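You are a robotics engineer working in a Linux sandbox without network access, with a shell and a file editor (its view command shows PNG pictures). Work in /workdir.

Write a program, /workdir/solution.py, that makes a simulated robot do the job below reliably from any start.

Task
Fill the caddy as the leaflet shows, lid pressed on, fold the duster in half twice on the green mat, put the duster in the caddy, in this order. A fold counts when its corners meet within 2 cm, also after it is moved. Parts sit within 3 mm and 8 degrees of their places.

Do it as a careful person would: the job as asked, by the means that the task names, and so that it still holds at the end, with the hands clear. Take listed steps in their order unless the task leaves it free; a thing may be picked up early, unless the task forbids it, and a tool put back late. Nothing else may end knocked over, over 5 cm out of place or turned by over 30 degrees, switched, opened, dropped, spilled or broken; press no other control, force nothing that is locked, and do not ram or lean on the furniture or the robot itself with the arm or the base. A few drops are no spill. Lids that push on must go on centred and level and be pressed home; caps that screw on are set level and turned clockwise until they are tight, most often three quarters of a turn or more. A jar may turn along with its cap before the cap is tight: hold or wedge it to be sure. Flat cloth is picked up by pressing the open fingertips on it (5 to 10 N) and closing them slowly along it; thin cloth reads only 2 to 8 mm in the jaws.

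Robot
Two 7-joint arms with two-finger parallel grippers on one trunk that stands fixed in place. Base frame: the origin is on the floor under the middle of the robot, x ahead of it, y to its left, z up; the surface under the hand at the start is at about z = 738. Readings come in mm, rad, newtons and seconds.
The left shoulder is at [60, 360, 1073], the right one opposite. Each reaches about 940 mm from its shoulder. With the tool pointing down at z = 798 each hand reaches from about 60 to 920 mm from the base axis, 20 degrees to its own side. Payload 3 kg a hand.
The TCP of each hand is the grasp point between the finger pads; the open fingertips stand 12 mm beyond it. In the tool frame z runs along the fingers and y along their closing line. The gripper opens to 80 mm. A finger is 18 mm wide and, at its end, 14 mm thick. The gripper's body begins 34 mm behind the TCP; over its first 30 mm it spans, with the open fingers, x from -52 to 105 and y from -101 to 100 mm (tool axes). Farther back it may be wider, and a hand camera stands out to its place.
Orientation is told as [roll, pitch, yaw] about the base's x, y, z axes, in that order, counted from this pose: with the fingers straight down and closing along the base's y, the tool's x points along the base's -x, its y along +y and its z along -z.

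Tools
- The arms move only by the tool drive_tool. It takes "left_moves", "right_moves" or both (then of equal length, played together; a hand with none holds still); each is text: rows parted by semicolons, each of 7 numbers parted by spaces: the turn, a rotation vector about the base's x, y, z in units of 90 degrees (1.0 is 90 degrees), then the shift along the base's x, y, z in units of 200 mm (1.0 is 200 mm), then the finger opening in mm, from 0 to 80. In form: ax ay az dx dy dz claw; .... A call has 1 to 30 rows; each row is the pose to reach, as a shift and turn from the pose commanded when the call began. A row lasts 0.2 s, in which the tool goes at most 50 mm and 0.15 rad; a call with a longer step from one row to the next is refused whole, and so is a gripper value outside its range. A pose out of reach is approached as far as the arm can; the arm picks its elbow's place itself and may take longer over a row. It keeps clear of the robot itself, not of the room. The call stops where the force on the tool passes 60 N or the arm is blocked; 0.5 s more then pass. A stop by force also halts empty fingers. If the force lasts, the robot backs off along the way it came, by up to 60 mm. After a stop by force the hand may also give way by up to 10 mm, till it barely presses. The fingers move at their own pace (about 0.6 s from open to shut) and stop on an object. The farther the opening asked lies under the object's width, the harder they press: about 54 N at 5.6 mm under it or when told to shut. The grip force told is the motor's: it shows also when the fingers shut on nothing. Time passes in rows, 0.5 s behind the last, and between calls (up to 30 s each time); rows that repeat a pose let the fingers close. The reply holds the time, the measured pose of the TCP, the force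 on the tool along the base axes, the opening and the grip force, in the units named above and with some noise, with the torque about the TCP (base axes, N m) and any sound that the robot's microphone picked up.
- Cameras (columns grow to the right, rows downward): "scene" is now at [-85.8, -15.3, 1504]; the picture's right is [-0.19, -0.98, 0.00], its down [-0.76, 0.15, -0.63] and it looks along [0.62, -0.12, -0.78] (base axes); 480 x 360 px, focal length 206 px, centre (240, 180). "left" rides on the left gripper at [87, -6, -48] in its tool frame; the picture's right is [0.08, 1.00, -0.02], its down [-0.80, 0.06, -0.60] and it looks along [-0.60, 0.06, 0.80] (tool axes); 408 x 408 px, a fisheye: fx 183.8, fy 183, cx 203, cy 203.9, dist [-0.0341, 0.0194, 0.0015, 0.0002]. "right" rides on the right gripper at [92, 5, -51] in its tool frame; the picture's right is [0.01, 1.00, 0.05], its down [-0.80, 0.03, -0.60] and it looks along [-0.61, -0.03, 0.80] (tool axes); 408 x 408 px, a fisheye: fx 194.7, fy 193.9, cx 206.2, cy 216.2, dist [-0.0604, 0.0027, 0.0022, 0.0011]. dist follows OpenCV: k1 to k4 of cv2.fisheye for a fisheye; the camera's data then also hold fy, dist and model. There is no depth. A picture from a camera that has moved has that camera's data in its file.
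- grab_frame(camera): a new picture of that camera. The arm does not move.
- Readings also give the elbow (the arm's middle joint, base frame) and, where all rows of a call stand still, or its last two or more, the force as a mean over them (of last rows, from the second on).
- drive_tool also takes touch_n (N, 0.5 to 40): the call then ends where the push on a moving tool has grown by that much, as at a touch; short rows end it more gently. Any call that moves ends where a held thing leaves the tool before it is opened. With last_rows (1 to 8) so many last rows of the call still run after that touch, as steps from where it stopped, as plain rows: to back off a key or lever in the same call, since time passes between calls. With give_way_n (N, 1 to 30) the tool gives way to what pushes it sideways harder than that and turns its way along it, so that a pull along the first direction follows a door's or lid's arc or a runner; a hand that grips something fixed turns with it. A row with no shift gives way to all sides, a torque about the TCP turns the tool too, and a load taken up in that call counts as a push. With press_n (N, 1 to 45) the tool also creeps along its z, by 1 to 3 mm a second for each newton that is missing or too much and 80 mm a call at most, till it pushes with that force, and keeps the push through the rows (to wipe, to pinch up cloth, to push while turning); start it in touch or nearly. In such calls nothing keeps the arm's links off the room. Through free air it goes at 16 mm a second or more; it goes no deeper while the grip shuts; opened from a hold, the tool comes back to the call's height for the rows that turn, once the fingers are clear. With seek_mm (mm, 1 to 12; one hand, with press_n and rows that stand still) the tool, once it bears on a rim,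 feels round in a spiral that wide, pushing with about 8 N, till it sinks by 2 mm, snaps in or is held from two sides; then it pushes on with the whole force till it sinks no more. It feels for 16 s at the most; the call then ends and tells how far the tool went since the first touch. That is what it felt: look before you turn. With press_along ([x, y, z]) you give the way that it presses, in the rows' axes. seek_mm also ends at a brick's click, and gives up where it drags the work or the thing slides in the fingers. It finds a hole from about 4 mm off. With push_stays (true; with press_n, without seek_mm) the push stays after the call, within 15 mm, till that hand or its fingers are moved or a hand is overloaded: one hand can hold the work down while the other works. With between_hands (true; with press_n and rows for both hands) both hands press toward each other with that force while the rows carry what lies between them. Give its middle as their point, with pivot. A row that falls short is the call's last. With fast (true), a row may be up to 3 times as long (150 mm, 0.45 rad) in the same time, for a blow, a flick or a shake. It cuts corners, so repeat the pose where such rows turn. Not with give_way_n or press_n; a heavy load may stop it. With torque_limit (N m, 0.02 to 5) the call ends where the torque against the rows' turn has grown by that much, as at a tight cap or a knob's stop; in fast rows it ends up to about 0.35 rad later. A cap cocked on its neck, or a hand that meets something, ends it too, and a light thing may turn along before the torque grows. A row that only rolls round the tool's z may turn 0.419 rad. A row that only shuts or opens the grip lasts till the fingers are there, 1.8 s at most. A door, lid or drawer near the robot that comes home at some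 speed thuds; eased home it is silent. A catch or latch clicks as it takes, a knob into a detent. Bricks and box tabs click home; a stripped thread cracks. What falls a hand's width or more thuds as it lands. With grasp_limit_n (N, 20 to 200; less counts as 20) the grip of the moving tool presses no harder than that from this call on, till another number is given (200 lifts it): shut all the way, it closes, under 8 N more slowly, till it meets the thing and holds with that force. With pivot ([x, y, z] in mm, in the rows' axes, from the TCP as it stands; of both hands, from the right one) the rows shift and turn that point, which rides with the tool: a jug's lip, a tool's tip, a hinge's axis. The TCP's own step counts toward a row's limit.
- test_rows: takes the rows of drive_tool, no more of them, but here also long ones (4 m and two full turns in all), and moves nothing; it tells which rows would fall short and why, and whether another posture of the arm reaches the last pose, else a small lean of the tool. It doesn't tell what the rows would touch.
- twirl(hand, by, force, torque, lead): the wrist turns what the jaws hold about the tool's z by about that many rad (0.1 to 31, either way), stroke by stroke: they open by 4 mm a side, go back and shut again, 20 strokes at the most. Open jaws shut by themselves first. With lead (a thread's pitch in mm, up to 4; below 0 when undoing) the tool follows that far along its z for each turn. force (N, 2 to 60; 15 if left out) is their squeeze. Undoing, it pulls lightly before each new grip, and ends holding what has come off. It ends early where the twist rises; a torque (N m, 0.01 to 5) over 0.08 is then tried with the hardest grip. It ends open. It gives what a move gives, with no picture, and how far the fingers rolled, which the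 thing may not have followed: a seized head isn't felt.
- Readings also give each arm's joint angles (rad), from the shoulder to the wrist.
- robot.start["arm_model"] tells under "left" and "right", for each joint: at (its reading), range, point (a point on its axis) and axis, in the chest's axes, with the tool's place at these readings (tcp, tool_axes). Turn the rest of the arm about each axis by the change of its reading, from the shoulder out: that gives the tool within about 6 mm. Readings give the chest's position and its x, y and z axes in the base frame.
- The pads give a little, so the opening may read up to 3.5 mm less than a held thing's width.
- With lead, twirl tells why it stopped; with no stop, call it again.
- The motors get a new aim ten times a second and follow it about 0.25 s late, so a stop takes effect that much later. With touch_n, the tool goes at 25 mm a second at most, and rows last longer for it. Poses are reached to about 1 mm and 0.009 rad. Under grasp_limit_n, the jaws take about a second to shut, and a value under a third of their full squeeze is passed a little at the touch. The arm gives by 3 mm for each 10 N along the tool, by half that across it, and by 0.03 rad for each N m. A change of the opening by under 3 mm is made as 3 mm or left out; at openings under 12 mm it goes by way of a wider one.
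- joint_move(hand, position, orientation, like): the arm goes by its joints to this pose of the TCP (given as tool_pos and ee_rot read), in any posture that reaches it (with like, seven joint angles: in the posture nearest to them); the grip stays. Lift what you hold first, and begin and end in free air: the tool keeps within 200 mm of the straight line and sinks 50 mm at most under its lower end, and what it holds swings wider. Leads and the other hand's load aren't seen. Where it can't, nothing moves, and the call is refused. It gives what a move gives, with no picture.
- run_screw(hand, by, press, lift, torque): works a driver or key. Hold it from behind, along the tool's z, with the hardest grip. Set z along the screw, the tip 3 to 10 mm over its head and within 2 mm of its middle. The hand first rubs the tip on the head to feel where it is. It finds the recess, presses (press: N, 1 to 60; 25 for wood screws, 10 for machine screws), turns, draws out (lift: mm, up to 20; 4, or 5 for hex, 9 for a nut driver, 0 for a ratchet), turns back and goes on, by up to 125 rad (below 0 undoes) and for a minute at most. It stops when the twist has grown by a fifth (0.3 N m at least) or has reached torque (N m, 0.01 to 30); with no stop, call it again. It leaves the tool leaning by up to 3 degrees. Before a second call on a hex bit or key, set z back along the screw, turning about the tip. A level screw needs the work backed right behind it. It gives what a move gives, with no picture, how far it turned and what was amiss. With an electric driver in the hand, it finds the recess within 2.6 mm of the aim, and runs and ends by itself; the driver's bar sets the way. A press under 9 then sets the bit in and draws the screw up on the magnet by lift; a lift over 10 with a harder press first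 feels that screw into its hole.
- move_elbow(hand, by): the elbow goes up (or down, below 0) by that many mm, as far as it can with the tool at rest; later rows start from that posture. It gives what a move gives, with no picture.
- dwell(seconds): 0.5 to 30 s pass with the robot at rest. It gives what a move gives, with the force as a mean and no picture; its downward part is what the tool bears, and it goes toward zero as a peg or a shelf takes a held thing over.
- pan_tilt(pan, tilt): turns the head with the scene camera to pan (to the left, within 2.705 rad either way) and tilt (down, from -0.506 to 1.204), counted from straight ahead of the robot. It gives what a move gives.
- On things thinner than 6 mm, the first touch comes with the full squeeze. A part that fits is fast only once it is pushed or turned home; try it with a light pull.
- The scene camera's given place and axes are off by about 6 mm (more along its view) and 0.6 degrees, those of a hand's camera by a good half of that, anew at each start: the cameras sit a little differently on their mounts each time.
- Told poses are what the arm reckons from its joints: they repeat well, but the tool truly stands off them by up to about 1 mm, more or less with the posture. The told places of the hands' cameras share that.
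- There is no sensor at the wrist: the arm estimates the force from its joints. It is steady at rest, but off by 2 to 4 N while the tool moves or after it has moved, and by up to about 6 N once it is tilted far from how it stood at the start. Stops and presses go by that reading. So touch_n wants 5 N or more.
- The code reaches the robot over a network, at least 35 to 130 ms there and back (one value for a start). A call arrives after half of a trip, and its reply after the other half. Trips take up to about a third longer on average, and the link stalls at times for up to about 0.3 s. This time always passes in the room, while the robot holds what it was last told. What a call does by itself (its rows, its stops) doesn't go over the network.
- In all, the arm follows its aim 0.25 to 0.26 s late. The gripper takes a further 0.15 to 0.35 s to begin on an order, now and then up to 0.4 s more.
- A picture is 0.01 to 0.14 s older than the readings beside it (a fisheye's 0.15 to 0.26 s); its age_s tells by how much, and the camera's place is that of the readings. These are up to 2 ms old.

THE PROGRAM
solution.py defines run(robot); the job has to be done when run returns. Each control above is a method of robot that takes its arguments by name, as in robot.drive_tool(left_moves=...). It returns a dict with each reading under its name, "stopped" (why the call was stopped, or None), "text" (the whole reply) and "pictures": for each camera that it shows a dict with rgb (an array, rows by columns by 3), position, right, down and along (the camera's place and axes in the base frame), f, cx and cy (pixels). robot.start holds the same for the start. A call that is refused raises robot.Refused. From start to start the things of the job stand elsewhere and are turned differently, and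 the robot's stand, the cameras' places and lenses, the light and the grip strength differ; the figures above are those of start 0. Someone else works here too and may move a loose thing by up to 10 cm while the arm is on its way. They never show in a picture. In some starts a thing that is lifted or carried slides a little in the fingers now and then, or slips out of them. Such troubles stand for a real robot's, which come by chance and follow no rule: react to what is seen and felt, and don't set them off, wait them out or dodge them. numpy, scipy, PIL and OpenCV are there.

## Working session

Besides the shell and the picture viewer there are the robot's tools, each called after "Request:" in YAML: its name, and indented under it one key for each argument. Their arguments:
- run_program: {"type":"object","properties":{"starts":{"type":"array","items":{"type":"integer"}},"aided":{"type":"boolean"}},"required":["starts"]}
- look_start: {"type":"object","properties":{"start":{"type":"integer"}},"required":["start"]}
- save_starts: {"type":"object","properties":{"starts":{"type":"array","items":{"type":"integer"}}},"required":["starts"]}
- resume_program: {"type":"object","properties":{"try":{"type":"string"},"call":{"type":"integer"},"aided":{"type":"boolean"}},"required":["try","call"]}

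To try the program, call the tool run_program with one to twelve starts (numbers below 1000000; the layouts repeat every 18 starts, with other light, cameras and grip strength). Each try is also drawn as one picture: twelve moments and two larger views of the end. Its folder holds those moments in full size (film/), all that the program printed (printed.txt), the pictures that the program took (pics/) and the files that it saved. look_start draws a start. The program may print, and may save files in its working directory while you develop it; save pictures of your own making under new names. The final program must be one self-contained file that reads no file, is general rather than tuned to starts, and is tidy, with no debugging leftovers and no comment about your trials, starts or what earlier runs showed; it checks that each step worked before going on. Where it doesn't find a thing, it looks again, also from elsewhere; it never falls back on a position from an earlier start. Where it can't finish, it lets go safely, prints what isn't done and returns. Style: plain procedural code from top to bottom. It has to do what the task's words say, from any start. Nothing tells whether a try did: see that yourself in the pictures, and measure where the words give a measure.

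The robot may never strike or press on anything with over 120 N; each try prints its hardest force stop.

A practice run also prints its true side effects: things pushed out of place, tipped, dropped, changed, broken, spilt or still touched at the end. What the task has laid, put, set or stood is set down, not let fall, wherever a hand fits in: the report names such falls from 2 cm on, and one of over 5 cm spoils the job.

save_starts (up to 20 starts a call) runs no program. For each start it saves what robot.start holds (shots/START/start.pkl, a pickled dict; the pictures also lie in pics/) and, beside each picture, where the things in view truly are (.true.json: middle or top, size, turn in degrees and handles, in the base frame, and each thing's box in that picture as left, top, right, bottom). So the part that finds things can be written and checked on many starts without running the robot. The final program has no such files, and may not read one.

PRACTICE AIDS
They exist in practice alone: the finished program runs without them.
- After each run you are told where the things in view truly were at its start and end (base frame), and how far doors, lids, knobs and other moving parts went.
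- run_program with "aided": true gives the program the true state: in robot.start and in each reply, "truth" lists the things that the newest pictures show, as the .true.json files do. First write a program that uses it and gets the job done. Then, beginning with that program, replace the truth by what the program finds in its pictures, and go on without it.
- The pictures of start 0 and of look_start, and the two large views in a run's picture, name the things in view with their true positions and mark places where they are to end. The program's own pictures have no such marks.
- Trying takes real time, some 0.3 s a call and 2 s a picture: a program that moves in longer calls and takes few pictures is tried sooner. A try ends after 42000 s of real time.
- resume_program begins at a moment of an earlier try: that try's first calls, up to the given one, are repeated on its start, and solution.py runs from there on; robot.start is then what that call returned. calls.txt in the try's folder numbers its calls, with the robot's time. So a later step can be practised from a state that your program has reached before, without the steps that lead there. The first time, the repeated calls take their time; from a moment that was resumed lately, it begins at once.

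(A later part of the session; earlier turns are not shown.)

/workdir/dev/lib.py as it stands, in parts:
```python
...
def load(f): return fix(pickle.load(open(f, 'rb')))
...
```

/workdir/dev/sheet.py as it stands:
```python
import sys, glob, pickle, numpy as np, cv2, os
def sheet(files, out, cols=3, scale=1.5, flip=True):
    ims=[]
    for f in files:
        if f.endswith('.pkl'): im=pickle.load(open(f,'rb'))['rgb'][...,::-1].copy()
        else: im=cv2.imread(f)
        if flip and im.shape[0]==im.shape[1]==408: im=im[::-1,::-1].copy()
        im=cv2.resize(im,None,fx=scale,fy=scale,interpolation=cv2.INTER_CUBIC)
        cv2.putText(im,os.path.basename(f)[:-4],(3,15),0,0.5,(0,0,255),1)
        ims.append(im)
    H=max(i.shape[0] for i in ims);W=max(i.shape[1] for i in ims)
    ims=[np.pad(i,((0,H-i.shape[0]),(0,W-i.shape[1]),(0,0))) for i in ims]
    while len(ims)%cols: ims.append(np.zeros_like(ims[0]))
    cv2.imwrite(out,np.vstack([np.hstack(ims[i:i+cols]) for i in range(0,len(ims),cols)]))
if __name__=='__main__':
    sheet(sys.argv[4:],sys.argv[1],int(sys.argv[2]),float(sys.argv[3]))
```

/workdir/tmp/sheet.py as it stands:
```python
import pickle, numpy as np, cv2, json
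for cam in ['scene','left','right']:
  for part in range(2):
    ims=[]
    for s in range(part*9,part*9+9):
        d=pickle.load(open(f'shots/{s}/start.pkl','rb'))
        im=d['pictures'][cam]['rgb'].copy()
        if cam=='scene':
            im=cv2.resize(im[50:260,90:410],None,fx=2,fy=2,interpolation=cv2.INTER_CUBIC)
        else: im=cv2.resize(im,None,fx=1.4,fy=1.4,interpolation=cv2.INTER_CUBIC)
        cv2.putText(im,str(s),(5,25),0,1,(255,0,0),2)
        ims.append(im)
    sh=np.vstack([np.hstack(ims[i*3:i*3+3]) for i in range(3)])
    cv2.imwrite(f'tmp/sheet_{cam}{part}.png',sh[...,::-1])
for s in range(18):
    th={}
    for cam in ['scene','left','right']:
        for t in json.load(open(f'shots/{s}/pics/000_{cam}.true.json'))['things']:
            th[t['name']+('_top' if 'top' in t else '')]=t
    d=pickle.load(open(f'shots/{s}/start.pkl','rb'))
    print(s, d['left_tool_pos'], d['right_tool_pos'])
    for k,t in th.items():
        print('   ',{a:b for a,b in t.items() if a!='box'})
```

Request:
run_program:
  starts: [0,2,4,5,7,8,9,10,11,13,15,17]
  aided: true

```text
start 0: the program ran to its end; ended at 308 s after 229 calls; force stops 0; side effects: none; picture: runs/039_start0/film.png
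truly, at the start (base frame, mm): wax tin middle [774.0, 75.0, 757.0], turned 113.0 degrees; wax brush middle [653.0, 185.0, 747.0], turned 169.0 degrees; tin lid middle [744.0, 258.0, 743.0], turned 63.0 degrees; duster middle [500.0, 203.0, 754.0], its own corners [[593.0, 241.0, 739.0], [589.0, 159.0, 752.0], [394.0, 193.0, 738.0], [473.0, 301.0, 738.0]], 27% lying open; green mat top [699.0, -129.0, 738.0], turned -92.0 degrees; caddy top [583.0, -429.0, 743.0], turned -85.0 degrees; caddy middle [548.0, -432.0, 752.0], turned -85.0 degrees; waxing caddy leaflet middle [848.0, -241.0, 865.0], turned -85.0 degrees
truly, at the end (base frame, mm): wax tin middle [440.0, -397.0, 769.0], turned 120.0 degrees; wax brush middle [448.0, -494.0, 800.0], turned -3.0 degrees; tin lid middle [440.0, -397.0, 787.0], turned 68.0 degrees; duster middle [500.0, 203.0, 754.0], its own corners [[593.0, 241.0, 739.0], [589.0, 159.0, 752.0], [394.0, 193.0, 738.0], [473.0, 301.0, 738.0]], 27% lying open; green mat top [699.0, -129.0, 738.0], turned -92.0 degrees; caddy top [583.0, -429.0, 743.0], turned -85.0 degrees; ladder rung middle [529.0, -657.0, 848.0], turned -92.0 degrees; ladder rung middle [466.0, -655.0, 848.0], turned -92.0 degrees; ladder rung middle [591.0, -660.0, 848.0], turned -92.0 degrees; caddy middle [548.0, -432.0, 752.0], turned -85.0 degrees; rung stand middle [529.0, -657.0, 753.0], turned -2.0 degrees; waxing caddy leaflet middle [848.0, -241.0, 865.0], turned -85.0 degrees

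start 2: the program ran to its end; ended at 266 s after 192 calls; force stops 0; side effects: none; picture: runs/039_start2/film.png
truly, at the start (base frame, mm): wax tin middle [842.0, 411.0, 758.0], turned -158.0 degrees; wax brush middle [590.0, 329.0, 747.0], turned -174.0 degrees; tin lid middle [625.0, 64.0, 744.0], turned 73.0 degrees; duster middle [459.0, 223.0, 757.0], its own corners [[517.0, 317.0, 741.0], [543.0, 257.0, 745.0], [449.0, 238.0, 789.0], [349.0, 249.0, 739.0]], 22% lying open; green mat top [725.0, 42.0, 738.0], turned -75.0 degrees; caddy top [698.0, -294.0, 744.0], turned -78.0 degrees; caddy middle [664.0, -301.0, 753.0], turned -78.0 degrees; ladder rung middle [659.0, -528.0, 842.0], turned -75.0 degrees; ladder rung middle [716.0, -513.0, 842.0], turned -75.0 degrees; ladder rung middle [773.0, -498.0, 842.0], turned -75.0 degrees
truly, at the end (base frame, mm): wax tin middle [555.0, -284.0, 769.0], turned -143.0 degrees; wax brush middle [576.0, -377.0, 800.0], turned 49.0 degrees; tin lid middle [555.0, -284.0, 787.0], turned 70.0 degrees; duster middle [459.0, 223.0, 757.0], its own corners [[517.0, 317.0, 741.0], [543.0, 257.0, 745.0], [449.0, 238.0, 789.0], [349.0, 249.0, 739.0]], 22% lying open; green mat top [725.0, 42.0, 738.0], turned -75.0 degrees; caddy top [700.0, -295.0, 744.0], turned -77.0 degrees; ladder rung middle [659.0, -528.0, 842.0], turned -75.0 degrees; ladder rung middle [716.0, -513.0, 842.0], turned -75.0 degrees; ladder rung middle [773.0, -498.0, 842.0], turned -75.0 degrees; caddy middle [666.0, -303.0, 753.0], turned -77.0 degrees; rung stand middle [716.0, -513.0, 753.0], turned 15.0 degrees

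start 4: the program ran to its end; ended at 262 s after 185 calls; force stops 0; side effects: none; picture: runs/039_start4/film.png
truly, at the start (base frame, mm): wax tin middle [678.0, -187.0, 757.0], turned 179.0 degrees; wax brush middle [609.0, 47.0, 746.0], turned 157.0 degrees; tin lid middle [693.0, -3.0, 742.0], turned -31.0 degrees; duster middle [422.0, -33.0, 752.0], its own corners [[473.0, 18.0, 737.0], [527.0, -35.0, 750.0], [360.0, -32.0, 737.0], [348.0, 37.0, 737.0]], 25% lying open; green mat top [592.0, -269.0, 736.0], turned -104.0 degrees; caddy top [427.0, -528.0, 742.0], turned -84.0 degrees; caddy middle [389.0, -532.0, 752.0], turned -84.0 degrees; ladder rung middle [320.0, -753.0, 836.0], turned -104.0 degrees; ladder rung middle [375.0, -767.0, 836.0], turned -104.0 degrees; ladder rung middle [265.0, -740.0, 836.0], turned -104.0 degrees; waxing caddy leaflet middle [817.0, -337.0, 863.0], turned -104.0 degrees
truly, at the end (base frame, mm): wax tin middle [273.0, -498.0, 770.0], turned -159.0 degrees; wax brush middle [283.0, -601.0, 803.0], turned -124.0 degrees; tin lid middle [273.0, -498.0, 789.0], turned 170.0 degrees; duster middle [422.0, -33.0, 752.0], its own corners [[473.0, 18.0, 737.0], [527.0, -35.0, 750.0], [360.0, -32.0, 737.0], [348.0, 37.0, 737.0]], 25% lying open; green mat top [592.0, -269.0, 736.0], turned -104.0 degrees; caddy top [427.0, -529.0, 742.0], turned -84.0 degrees; caddy middle [390.0, -533.0, 752.0], turned -84.0 degrees; waxing caddy leaflet middle [817.0, -337.0, 863.0], turned -104.0 degrees; ladder rung middle [375.0, -767.0, 836.0], turned -104.0 degrees; ladder rung middle [320.0, -753.0, 836.0], turned -104.0 degrees; ladder rung middle [265.0, -740.0, 836.0], turned -104.0 degrees

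start 5: the program ran to its end; ended at 334 s after 230 calls; force stops 0; side effects: none; picture: runs/039_start5/film.png
truly, at the start (base frame, mm): wax tin middle [673.0, 106.0, 755.0], turned 174.0 degrees; wax brush middle [559.0, 245.0, 743.0], turned -154.0 degrees; tin lid middle [783.0, 326.0, 740.0], turned 39.0 degrees; duster middle [474.0, 113.0, 750.0], its own corners [[538.0, 211.0, 735.0], [567.0, 152.0, 756.0], [413.0, 39.0, 735.0], [387.0, 166.0, 735.0]], 26% lying open; green mat top [782.0, 21.0, 734.0], turned -56.0 degrees; caddy top [898.0, -287.0, 740.0], turned -54.0 degrees
truly, at the end (base frame, mm): wax tin middle [754.0, -339.0, 767.0], turned -165.0 degrees; wax brush middle [818.0, -422.0, 800.0], turned 52.0 degrees; tin lid middle [754.0, -339.0, 786.0], turned 1.0 degrees; duster middle [474.0, 113.0, 750.0], its own corners [[538.0, 211.0, 735.0], [567.0, 152.0, 756.0], [413.0, 39.0, 735.0], [387.0, 166.0, 735.0]], 26% lying open; green mat top [782.0, 21.0, 734.0], turned -56.0 degrees; caddy top [902.0, -287.0, 740.0], turned -53.0 degrees

start 7: the program ran to its end; ended at 291 s after 194 calls; force stops 0; side effects: none; picture: runs/039_start7/film.png
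truly, at the start (base frame, mm): wax tin middle [528.0, 79.0, 754.0], turned 141.0 degrees; wax brush middle [574.0, 293.0, 744.0], turned 172.0 degrees; tin lid middle [811.0, 321.0, 740.0], turned 24.0 degrees; duster middle [414.0, 208.0, 752.0], its own corners [[457.0, 262.0, 736.0], [508.0, 205.0, 748.0], [330.0, 180.0, 736.0], [374.0, 290.0, 736.0]], 22% lying open; green mat top [635.0, -18.0, 735.0], turned -89.0 degrees; caddy top [571.0, -303.0, 741.0], turned -83.0 degrees; waxing caddy leaflet middle [806.0, -32.0, 860.0], turned -94.0 degrees; caddy middle [536.0, -307.0, 749.0], turned -83.0 degrees
truly, at the end (base frame, mm): wax tin middle [424.0, -282.0, 766.0], turned 155.0 degrees; wax brush middle [436.0, -380.0, 798.0], turned -156.0 degrees; tin lid middle [424.0, -282.0, 784.0], turned 106.0 degrees; duster middle [414.0, 208.0, 752.0], its own corners [[457.0, 262.0, 736.0], [508.0, 205.0, 748.0], [330.0, 180.0, 736.0], [374.0, 290.0, 736.0]], 22% lying open; green mat top [635.0, -18.0, 735.0], turned -89.0 degrees; caddy top [569.0, -306.0, 741.0], turned -82.0 degrees; ladder rung middle [490.0, -554.0, 838.0], turned -89.0 degrees; ladder rung middle [432.0, -555.0, 838.0], turned -89.0 degrees; ladder rung middle [548.0, -553.0, 838.0], turned -89.0 degrees; caddy middle [534.0, -311.0, 749.0], turned -82.0 degrees; rung stand middle [490.0, -554.0, 749.0], turned 1.0 degrees

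start 8: the program ran to its end; ended at 322 s after 230 calls; force stops 0; side effects: none; picture: runs/039_start8/film.png
truly, at the start (base frame, mm): wax tin middle [735.0, 284.0, 755.0], turned 65.0 degrees; wax brush middle [624.0, 268.0, 745.0], turned 8.0 degrees; tin lid middle [856.0, 321.0, 741.0], turned 71.0 degrees; duster middle [484.0, 256.0, 754.0], its own corners [[562.0, 300.0, 736.0], [579.0, 222.0, 747.0], [412.0, 253.0, 737.0], [437.0, 340.0, 737.0]], 23% lying open; green mat top [684.0, -43.0, 735.0], turned -90.0 degrees; caddy top [596.0, -329.0, 741.0], turned -98.0 degrees; caddy middle [560.0, -324.0, 750.0], turned -98.0 degrees; waxing caddy leaflet middle [902.0, -58.0, 858.0], turned -89.0 degrees
truly, at the end (base frame, mm): wax tin middle [461.0, -263.0, 767.0], turned 56.0 degrees; wax brush middle [446.0, -362.0, 799.0], turned 159.0 degrees; tin lid middle [461.0, -263.0, 786.0], turned 78.0 degrees; duster middle [485.0, 256.0, 753.0], its own corners [[565.0, 300.0, 736.0], [580.0, 222.0, 746.0], [412.0, 253.0, 736.0], [439.0, 340.0, 736.0]], 23% lying open; green mat top [684.0, -43.0, 735.0], turned -90.0 degrees; caddy top [596.0, -329.0, 741.0], turned -98.0 degrees; ladder rung middle [470.0, -576.0, 841.0], turned -90.0 degrees; ladder rung middle [530.0, -577.0, 841.0], turned -90.0 degrees; ladder rung middle [589.0, -577.0, 841.0], turned -90.0 degrees; caddy middle [560.0, -324.0, 750.0], turned -98.0 degrees; rung stand middle [530.0, -577.0, 750.0], turned 0.0 degrees

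start 9: the program ran to its end; ended at 449 s after 338 calls; force stops 0; side effects: none; picture: runs/039_start9/film.png
truly, at the start (base frame, mm): wax tin middle [799.0, 218.0, 771.0], turned 64.0 degrees; wax brush middle [712.0, 328.0, 761.0], turned 12.0 degrees; tin lid middle [919.0, 406.0, 757.0], turned 69.0 degrees; duster middle [577.0, 325.0, 770.0], its own corners [[663.0, 383.0, 753.0], [667.0, 296.0, 763.0], [507.0, 305.0, 753.0], [541.0, 417.0, 753.0]], 24% lying open; green mat top [793.0, 21.0, 752.0], turned -86.0 degrees; caddy top [739.0, -258.0, 758.0], turned -78.0 degrees; caddy middle [706.0, -266.0, 766.0], turned -78.0 degrees
truly, at the end (base frame, mm): wax tin middle [583.0, -59.0, 771.0], turned 93.0 degrees; wax brush middle [712.0, 328.0, 761.0], turned 13.0 degrees; tin lid middle [583.0, -59.0, 788.0], turned 70.0 degrees; duster middle [577.0, 325.0, 770.0], its own corners [[663.0, 383.0, 753.0], [667.0, 296.0, 763.0], [507.0, 305.0, 753.0], [541.0, 417.0, 753.0]], 24% lying open; green mat top [793.0, 21.0, 752.0], turned -86.0 degrees; caddy top [742.0, -260.0, 758.0], turned -78.0 degrees; ladder rung middle [614.0, -526.0, 863.0], turned -86.0 degrees; ladder rung middle [677.0, -522.0, 863.0], turned -86.0 degrees; ladder rung middle [739.0, -518.0, 863.0], turned -86.0 degrees; rung stand middle [677.0, -522.0, 768.0], turned 4.0 degrees; caddy middle [709.0, -267.0, 766.0], turned -78.0 degrees

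start 10: the program ran to its end; ended at 300 s after 205 calls; force stops 0; side effects: none; picture: runs/039_start10/film.png
truly, at the start (base frame, mm): wax tin middle [825.0, 336.0, 772.0], turned -36.0 degrees; wax brush middle [622.0, 233.0, 760.0], turned 173.0 degrees; tin lid middle [799.0, 178.0, 756.0], turned -146.0 degrees; duster middle [461.0, 161.0, 769.0], its own corners [[516.0, 231.0, 751.0], [550.0, 148.0, 762.0], [403.0, 149.0, 751.0], [389.0, 234.0, 751.0]], 21% lying open; green mat top [692.0, -76.0, 751.0], turned -88.0 degrees; caddy top [613.0, -346.0, 757.0], turned -72.0 degrees; caddy middle [577.0, -358.0, 766.0], turned -72.0 degrees; waxing caddy leaflet middle [915.0, -121.0, 875.0], turned -88.0 degrees
truly, at the end (base frame, mm): wax tin middle [460.0, -347.0, 784.0], turned -17.0 degrees; wax brush middle [490.0, -448.0, 818.0], turned 37.0 degrees; tin lid middle [460.0, -347.0, 804.0], turned -144.0 degrees; duster middle [461.0, 161.0, 769.0], its own corners [[516.0, 231.0, 751.0], [550.0, 148.0, 762.0], [403.0, 149.0, 751.0], [389.0, 234.0, 751.0]], 21% lying open; green mat top [692.0, -76.0, 751.0], turned -88.0 degrees; caddy top [619.0, -350.0, 757.0], turned -74.0 degrees; ladder rung middle [505.0, -618.0, 853.0], turned -88.0 degrees; ladder rung middle [563.0, -616.0, 853.0], turned -88.0 degrees; ladder rung middle [621.0, -614.0, 853.0], turned -88.0 degrees; caddy middle [582.0, -360.0, 766.0], turned -74.0 degrees; rung stand middle [563.0, -616.0, 765.0], turned 2.0 degrees

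start 11: the program ran to its end; ended at 286 s after 197 calls; force stops 2, the hardest at 82 N; side effects: none; picture: runs/039_start11/film.png
truly, at the start (base frame, mm): wax tin middle [807.0, 125.0, 764.0], turned 43.0 degrees; wax brush middle [637.0, 148.0, 753.0], turned -3.0 degrees; tin lid middle [572.0, -24.0, 750.0], turned 38.0 degrees; duster middle [484.0, 120.0, 760.0], its own corners [[601.0, 131.0, 745.0], [566.0, 69.0, 758.0], [379.0, 120.0, 745.0], [454.0, 218.0, 745.0]], 26% lying open; green mat top [633.0, -169.0, 744.0], turned -102.0 degrees; caddy top [486.0, -431.0, 750.0], turned -108.0 degrees; caddy middle [453.0, -420.0, 759.0], turned -108.0 degrees; waxing caddy leaflet middle [795.0, -324.0, 878.0], turned -101.0 degrees; ladder rung middle [438.0, -675.0, 857.0], turned -102.0 degrees; ladder rung middle [375.0, -662.0, 857.0], turned -102.0 degrees
truly, at the end (base frame, mm): wax tin middle [373.0, -356.0, 775.0], turned 28.0 degrees; wax brush middle [343.0, -447.0, 806.0], turned 149.0 degrees; tin lid middle [373.0, -356.0, 793.0], turned 4.0 degrees; duster middle [484.0, 120.0, 760.0], its own corners [[601.0, 131.0, 745.0], [566.0, 69.0, 758.0], [379.0, 120.0, 745.0], [454.0, 218.0, 745.0]], 26% lying open; green mat top [633.0, -169.0, 744.0], turned -102.0 degrees; caddy top [492.0, -439.0, 750.0], turned -108.0 degrees; caddy middle [459.0, -428.0, 759.0], turned -108.0 degrees; ladder rung middle [438.0, -675.0, 857.0], turned -102.0 degrees; ladder rung middle [375.0, -662.0, 857.0], turned -102.0 degrees; ladder rung middle [313.0, -648.0, 857.0], turned -102.0 degrees; waxing caddy leaflet middle [795.0, -324.0, 878.0], turned -101.0 degrees; rung stand middle [375.0, -662.0, 761.0], turned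 -12.0 degrees

start 13: the program ran to its end; ended at 268 s after 192 calls; force stops 0; side effects: none; picture: runs/039_start13/film.png
truly, at the start (base frame, mm): wax tin middle [543.0, -93.0, 765.0], turned -13.0 degrees; wax brush middle [731.0, 134.0, 754.0], turned 161.0 degrees; tin lid middle [926.0, 189.0, 751.0], turned -145.0 degrees; duster middle [568.0, 167.0, 764.0], its own corners [[636.0, 223.0, 746.0], [651.0, 135.0, 749.0], [543.0, 186.0, 793.0], [555.0, 267.0, 746.0]], 21% lying open; green mat top [733.0, -182.0, 745.0], turned -100.0 degrees; caddy top [588.0, -450.0, 751.0], turned -93.0 degrees; caddy middle [553.0, -448.0, 760.0], turned -93.0 degrees
truly, at the end (base frame, mm): wax tin middle [453.0, -398.0, 776.0], turned -17.0 degrees; wax brush middle [447.0, -495.0, 807.0], turned 25.0 degrees; tin lid middle [453.0, -398.0, 794.0], turned -150.0 degrees; duster middle [568.0, 167.0, 764.0], its own corners [[636.0, 223.0, 746.0], [651.0, 135.0, 749.0], [543.0, 186.0, 793.0], [555.0, 267.0, 746.0]], 21% lying open; green mat top [733.0, -182.0, 745.0], turned -100.0 degrees; caddy top [590.0, -451.0, 751.0], turned -94.0 degrees; caddy middle [555.0, -449.0, 760.0], turned -94.0 degrees; ladder rung middle [430.0, -672.0, 852.0], turned -100.0 degrees; ladder rung middle [490.0, -682.0, 852.0], turned -100.0 degrees; ladder rung middle [550.0, -693.0, 852.0], turned -100.0 degrees; rung stand middle [490.0, -682.0, 760.0], turned -10.0 degrees

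start 15: the program ran to its end; ended at 424 s after 317 calls; force stops 0; side effects: none; picture: runs/039_start15/film.png
truly, at the start (base frame, mm): wax tin middle [682.0, 60.0, 761.0], turned 41.0 degrees; wax brush middle [565.0, 227.0, 750.0], turned -157.0 degrees; tin lid middle [772.0, 384.0, 746.0], turned -57.0 degrees; duster middle [459.0, 109.0, 756.0], its own corners [[508.0, 204.0, 742.0], [549.0, 133.0, 751.0], [396.0, 77.0, 742.0], [348.0, 111.0, 742.0]], 25% lying open; green mat top [781.0, -5.0, 741.0], turned -58.0 degrees; caddy top [856.0, -287.0, 747.0], turned -41.0 degrees; caddy middle [832.0, -314.0, 756.0], turned -41.0 degrees
truly, at the end (base frame, mm): wax tin middle [566.0, -79.0, 761.0], turned 91.0 degrees; wax brush middle [565.0, 227.0, 750.0], turned -157.0 degrees; tin lid middle [566.0, -79.0, 781.0], turned -26.0 degrees; duster middle [459.0, 109.0, 756.0], its own corners [[508.0, 204.0, 742.0], [549.0, 133.0, 751.0], [396.0, 77.0, 742.0], [348.0, 111.0, 742.0]], 25% lying open; green mat top [781.0, -5.0, 741.0], turned -58.0 degrees; caddy top [857.0, -286.0, 747.0], turned -41.0 degrees; waxing caddy leaflet middle [938.0, 57.0, 865.0], turned -58.0 degrees

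start 17: the program ran to its end; ended at 346 s after 254 calls; force stops 0; side effects: none; picture: runs/039_start17/film.png
truly, at the start (base frame, mm): wax tin middle [659.0, 151.0, 763.0], turned -3.0 degrees; wax brush middle [672.0, 280.0, 753.0], turned 13.0 degrees; tin lid middle [737.0, 314.0, 749.0], turned -15.0 degrees; duster middle [529.0, 208.0, 762.0], its own corners [[579.0, 246.0, 745.0], [627.0, 206.0, 759.0], [450.0, 179.0, 745.0], [446.0, 217.0, 745.0]], 24% lying open; green mat top [760.0, -25.0, 744.0], turned -85.0 degrees; caddy top [681.0, -349.0, 750.0], turned -101.0 degrees; caddy middle [647.0, -343.0, 758.0], turned -101.0 degrees; waxing caddy leaflet middle [960.0, 8.0, 880.0], turned -87.0 degrees
truly, at the end (base frame, mm): wax tin middle [560.0, -283.0, 774.0], turned -18.0 degrees; wax brush middle [544.0, -376.0, 805.0], turned 18.0 degrees; tin lid middle [560.0, -283.0, 792.0], turned -7.0 degrees; duster middle [529.0, 208.0, 762.0], its own corners [[579.0, 246.0, 745.0], [627.0, 206.0, 759.0], [450.0, 179.0, 745.0], [446.0, 217.0, 745.0]], 24% lying open; green mat top [760.0, -25.0, 744.0], turned -85.0 degrees; caddy top [686.0, -349.0, 750.0], turned -100.0 degrees; ladder rung middle [598.0, -575.0, 843.0], turned -85.0 degrees; ladder rung middle [654.0, -571.0, 843.0], turned -85.0 degrees; caddy middle [653.0, -343.0, 758.0], turned -100.0 degrees; ladder rung middle [709.0, -566.0, 843.0], turned -85.0 degrees; rung stand middle [654.0, -571.0, 758.0], turned 5.0 degrees
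```

```bash
cd /workdir; for f in runs/039_start*/log.txt; do echo $f; grep "SETBACK\|CRASH\|END\|rror\| brush (" $f | cut -c1-170; done
```

```text
runs/039_start0/log.txt
[76 102] SETBACK seat_tin the fingers do not hold the part
[207 287] brush ([448.0, -494.0, 841.0], 0, [781.0, 900.0]) [448.2,-494.4,758.2] [1.1,-1.1,-0.] 8.13 [1.,-0.9,-2.,2.6,-2.5,0.1,1.1]
[228 306] END [([440.0, -397.0, 769.0], 0, [749.0, 788.0]), ([440.0, -397.0, 787.0], 0, [782.0, 792.0]), ([448.0, -494.0, 800.0], 0, [741.0, 859.0])] 738.20
runs/039_start10/log.txt
[183 278] brush ([489.0, -449.0, 858.0], 0, [793.0, 922.0]) [489.,-448.6,772.4] [1.7,1.1,-0.] 4.39 [-2.1,1.2,1.2,2.6,-2.1,0.3,0.5]
[204 297] END [([460.0, -347.0, 784.0], 0, [763.0, 805.0]), ([460.0, -347.0, 804.0], 0, [798.0, 810.0]), ([490.0, -448.0, 818.0], 0, [754.0, 882.0])] 750.80
runs/039_start11/log.txt
[174 255] brush ([343.0, -448.0, 845.0], 0, [786.0, 904.0]) [342.8,-447.1,764.6] [-0.6,-0.4,0.] 181.77 [0.1,0.2,-0.4,2.5,0.,1.3,-3.2]
[196 284] END [([373.0, -356.0, 775.0], 0, [756.0, 795.0]), ([373.0, -356.0, 793.0], 0, [788.0, 799.0]), ([343.0, -447.0, 806.0], 0, [747.0, 865.0])] 744.80
runs/039_start13/log.txt
[170 246] brush ([448.0, -495.0, 845.0], 1, [786.0, 905.0]) [448.6,-495.,765.2] [1.,-0.1,-0.] 15.22 [1.1,-0.9,-1.9,2.6,-2.7,0.1,1.4]
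[191 266] END [([453.0, -398.0, 776.0], 0, [757.0, 795.0]), ([453.0, -398.0, 794.0], 0, [789.0, 799.0]), ([447.0, -495.0, 807.0], 0, [748.0, 866.0])] 745.40
runs/039_start15/log.txt
[136 188] SETBACK close_tin the right hand did not arrive
[162 218] SETBACK close_tin the tin is not where it was put
[198 262] SETBACK close_tin the lid was not found
[227 306] SETBACK close_tin the lid was not found
[256 346] SETBACK close_tin the lid was not found
[284 380] SETBACK close_tin the lid was not found
[312 420] SETBACK close_tin the lid was not found
[316 424] CRASH ^^^^^^^^^
[316 424] END [([566.0, -79.0, 761.0], 0, [741.0, 781.0]), ([566.0, -79.0, 781.0], 0, [775.0, 786.0]), ([565.0, 227.0, 750.0], 88, [734.0, 766.0])] 741.20
runs/039_start17/log.txt
[78 102] SETBACK seat_tin stopped in row 9 (right hand): the held thing left the tool; the commanded pose is now the
[135 169] SETBACK close_tin the fingers do not hold the part
[232 324] brush ([544.0, -376.0, 843.0], 0, [785.0, 901.0]) [543.2,-375.4,764.] [1.,1.,0.] 42.27 [-1.5,0.9,1.1,2.4,-2.5,0.,1.2]
[253 344] END [([560.0, -283.0, 774.0], 0, [756.0, 793.0]), ([560.0, -283.0, 792.0], 0, [787.0, 797.0]), ([544.0, -376.0, 805.0], 0, [747.0, 862.0])] 744.60
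runs/039_start2/log.txt
[171 246] brush ([576.0, -378.0, 839.0], 1, [780.0, 897.0]) [575.5,-377.8,758.6] [-0.9,0.5,0.] 21.34 [-1.4,0.9,1.,2.2,-2.4,-0.1,1.2]
[191 264] END [([555.0, -284.0, 769.0], 0, [750.0, 789.0]), ([555.0, -284.0, 787.0], 0, [782.0, 793.0]), ([576.0, -377.0, 800.0], 1, [741.0, 859.0])] 738.80
runs/039_start4/log.txt
[164 233] brush ([284.0, -601.0, 843.0], 0, [779.0, 907.0]) [283.2,-601.5,757.6] [-1.,-0.5,-0.] -143.96 [1.3,1.4,-1.3,2.7,0.9,1.,1.3]
[184 260] END [([273.0, -498.0, 770.0], 0, [749.0, 791.0]), ([273.0, -498.0, 789.0], 0, [783.0, 795.0]), ([283.0, -601.0, 803.0], 0, [739.0, 867.0])] 736.10
runs/039_start5/log.txt
[114 161] SETBACK close_tin the lid was not found
[208 307] brush ([817.0, -423.0, 839.0], 1, [776.0, 903.0]) [817.2,-423.2,756.1] [-0.9,0.1,-0.] 4.51 [-0.9,1.,0.9,1.7,-0.,0.2,-1.1]
[229 332] END [([754.0, -339.0, 767.0], 0, [746.0, 788.0]), ([754.0, -339.0, 786.0], 0, [781.0, 792.0]), ([818.0, -422.0, 800.0], 0, [737.0, 864.0])] 734.80
runs/039_start7/log.txt
[172 261] brush ([437.0, -380.0, 837.0], 1, [777.0, 897.0]) [437.6,-379.3,754.8] [0.4,-0.4,-0.] -174.93 [1.9,-1.4,-1.7,2.1,-1.,2.1,-2.4]
[193 289] END [([424.0, -282.0, 766.0], 0, [746.0, 786.0]), ([424.0, -282.0, 784.0], 0, [779.0, 790.0]), ([436.0, -380.0, 798.0], 0, [738.0, 857.0])] 734.60
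runs/039_start8/log.txt
[67 81] SETBACK seat_tin the tin was not found
[208 291] brush ([446.0, -363.0, 838.0], 0, [777.0, 899.0]) [445.4,-363.,756.5] [-0.9,-0.4,-0.] 181.67 [-0.2,0.4,0.2,2.2,-0.,1.4,-3.]
[229 320] END [([461.0, -263.0, 767.0], 0, [747.0, 787.0]), ([461.0, -263.0, 786.0], 0, [780.0, 791.0]), ([446.0, -362.0, 799.0], 0, [738.0, 860.0])] 736.00
runs/039_start9/log.txt
[72 93] SETBACK seat_tin the tin was not found
[155 211] SETBACK close_tin the right hand did not arrive
[189 255] SETBACK close_tin the tin is not where it was put
[224 299] SETBACK close_tin the lid was not found
[251 335] SETBACK close_tin the lid was not found
[278 368] SETBACK close_tin the lid was not found
[305 404] SETBACK close_tin the lid was not found
[333 444] SETBACK close_tin the lid was not found
[337 448] CRASH ^^^^^^^^^
[337 448] END [([583.0, -59.0, 771.0], 0, [752.0, 790.0]), ([583.0, -59.0, 788.0], 0, [783.0, 794.0]), ([712.0, 328.0, 761.0], 88, [745.0, 776.0])] 752.30
```

```bash
cd /workdir && grep -B6 -A3 "did not arrive" runs/039_start9/log.txt | cut -c1-200; echo; grep -A1 -B1 "STOP" runs/039_start11/log.txt | cut -c1-200; grep -h "proud" runs/039*/log.txt | cut -d' ' -f5- | tr '\n' ' '; echo; for f in runs/039*/log.txt; do grep "touched\|pressed" $f | tail -2 | cut -d' ' -f3,4 | tr '\n' ' '; echo; done; sed -n 153,157p runs/039_start9/calls.txt | cut -c1-250; python dev/sheet.py tmp/a.png 3 1 $(python - <<'EOF'
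import pickle,glob
for s,c in ((8,67),(9,72),(5,114)):
    fs=[f for f in sorted(glob.glob(f'runs/039_start{s}/*pick_round*')) if c-20<pickle.load(open(f,'rb'))['call']<=c]
    print(fs[0])
EOF
)
```

```text
[110 138] tin seen [1.,0.9,-0.] [0.5,0.9,0.]
[150 200] touched [0.9,1.,6.8] [-1.2,0.,0.9]
[151 200] STOP work_fingers<fit_in<close_tin stopped in row 3 (right hand): it sank and bears again, or is held from two sides; the commanded pose is now t
[151 200] SOUND work_fingers<fit_in<close_tin {'heard': 'snap'}
[151 206] sought [1.4,-2.4,0.1]
[152 207] pressed [3.1,-1.7,-0.2] [-7.,-2.7,18.9] 51.30
[155 211] SETBACK close_tin the right hand did not arrive
[189 255] SETBACK close_tin the tin is not where it was put
[224 299] SETBACK close_tin the lid was not found
[251 335] SETBACK close_tin the lid was not found

[124 179] touched [0.5,-0.7,1.6] [-0.3,-0.4,-0.4]
[125 179] STOP work_fingers<fit_in<close_tin stopped in row 3 (right hand): the force on the tool passed its limit at 69 N (the readings are from after the
[125 180] pressed [2.3,-0.8,0.9] [0.2,-0.6,1.9] 52.30
[133 189] STOP work_fingers<close_tin<persist stopped in row 3 (right hand): the force on the tool passed its limit at 82 N (the readings are from after the
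[133 191] lid proud 0.12 [0.6,1.5,2.6]
-0.54 [-13.3,-2.1,46.6] -0.37 [-10.2,0.6,44.2] 0.12 [0.6,1.5,2.6] -0.38 [-8.2,-0.2,46.2] -0.47 [-6.9,2.2,43.8] -0.44 [-14.8,-2.9,46.4] 0.31 [-1.1,6.6,44.5] -0.21 [-8.4,-2.6,44.4] 0.04 [-6.8,-2.9,45.1] -0.69 [-14.8,-2.9,45.8] 
touched [-0.3,-0.2,-2.1] pressed [-0.6,-0.1,-2.1] 
touched [-0.2,0.9,-0.5] pressed [-0.6,0.5,-0.6] 
touched [0.2,-0.2,-0.6] pressed [0.6,-0.3,-0.6] 
touched [-0.,0.7,-0.1] pressed [-0.5,0.8,-0.1] 
touched [0.,-0.1,7.5] pressed [2.6,-2.3,1.4] 
touched [0.6,-0.3,-0.6] pressed [0.3,-0.5,-0.7] 
touched [0.2,0.5,-0.6] pressed [-0.1,0.5,-0.7] 
touched [-0.,0.2,0.4] pressed [0.2,0.5,0.4] 
touched [0.3,-0.5,-0.3] pressed [0.5,-0.8,-0.3] 
touched [0.2,-0.,-1.1] pressed [0.6,0.2,-1.1] 
touched [0.4,-0.,-0.7] pressed [0.8,0.1,-0.8] 
touched [0.9,1.,6.8] pressed [3.1,-1.7,-0.2] 
153 209.4 s drive_tool
154 209.6 s test_rows
155 211.4 s drive_tool
156 212.6 s drive_tool
157 213.4 s drive_tool
```

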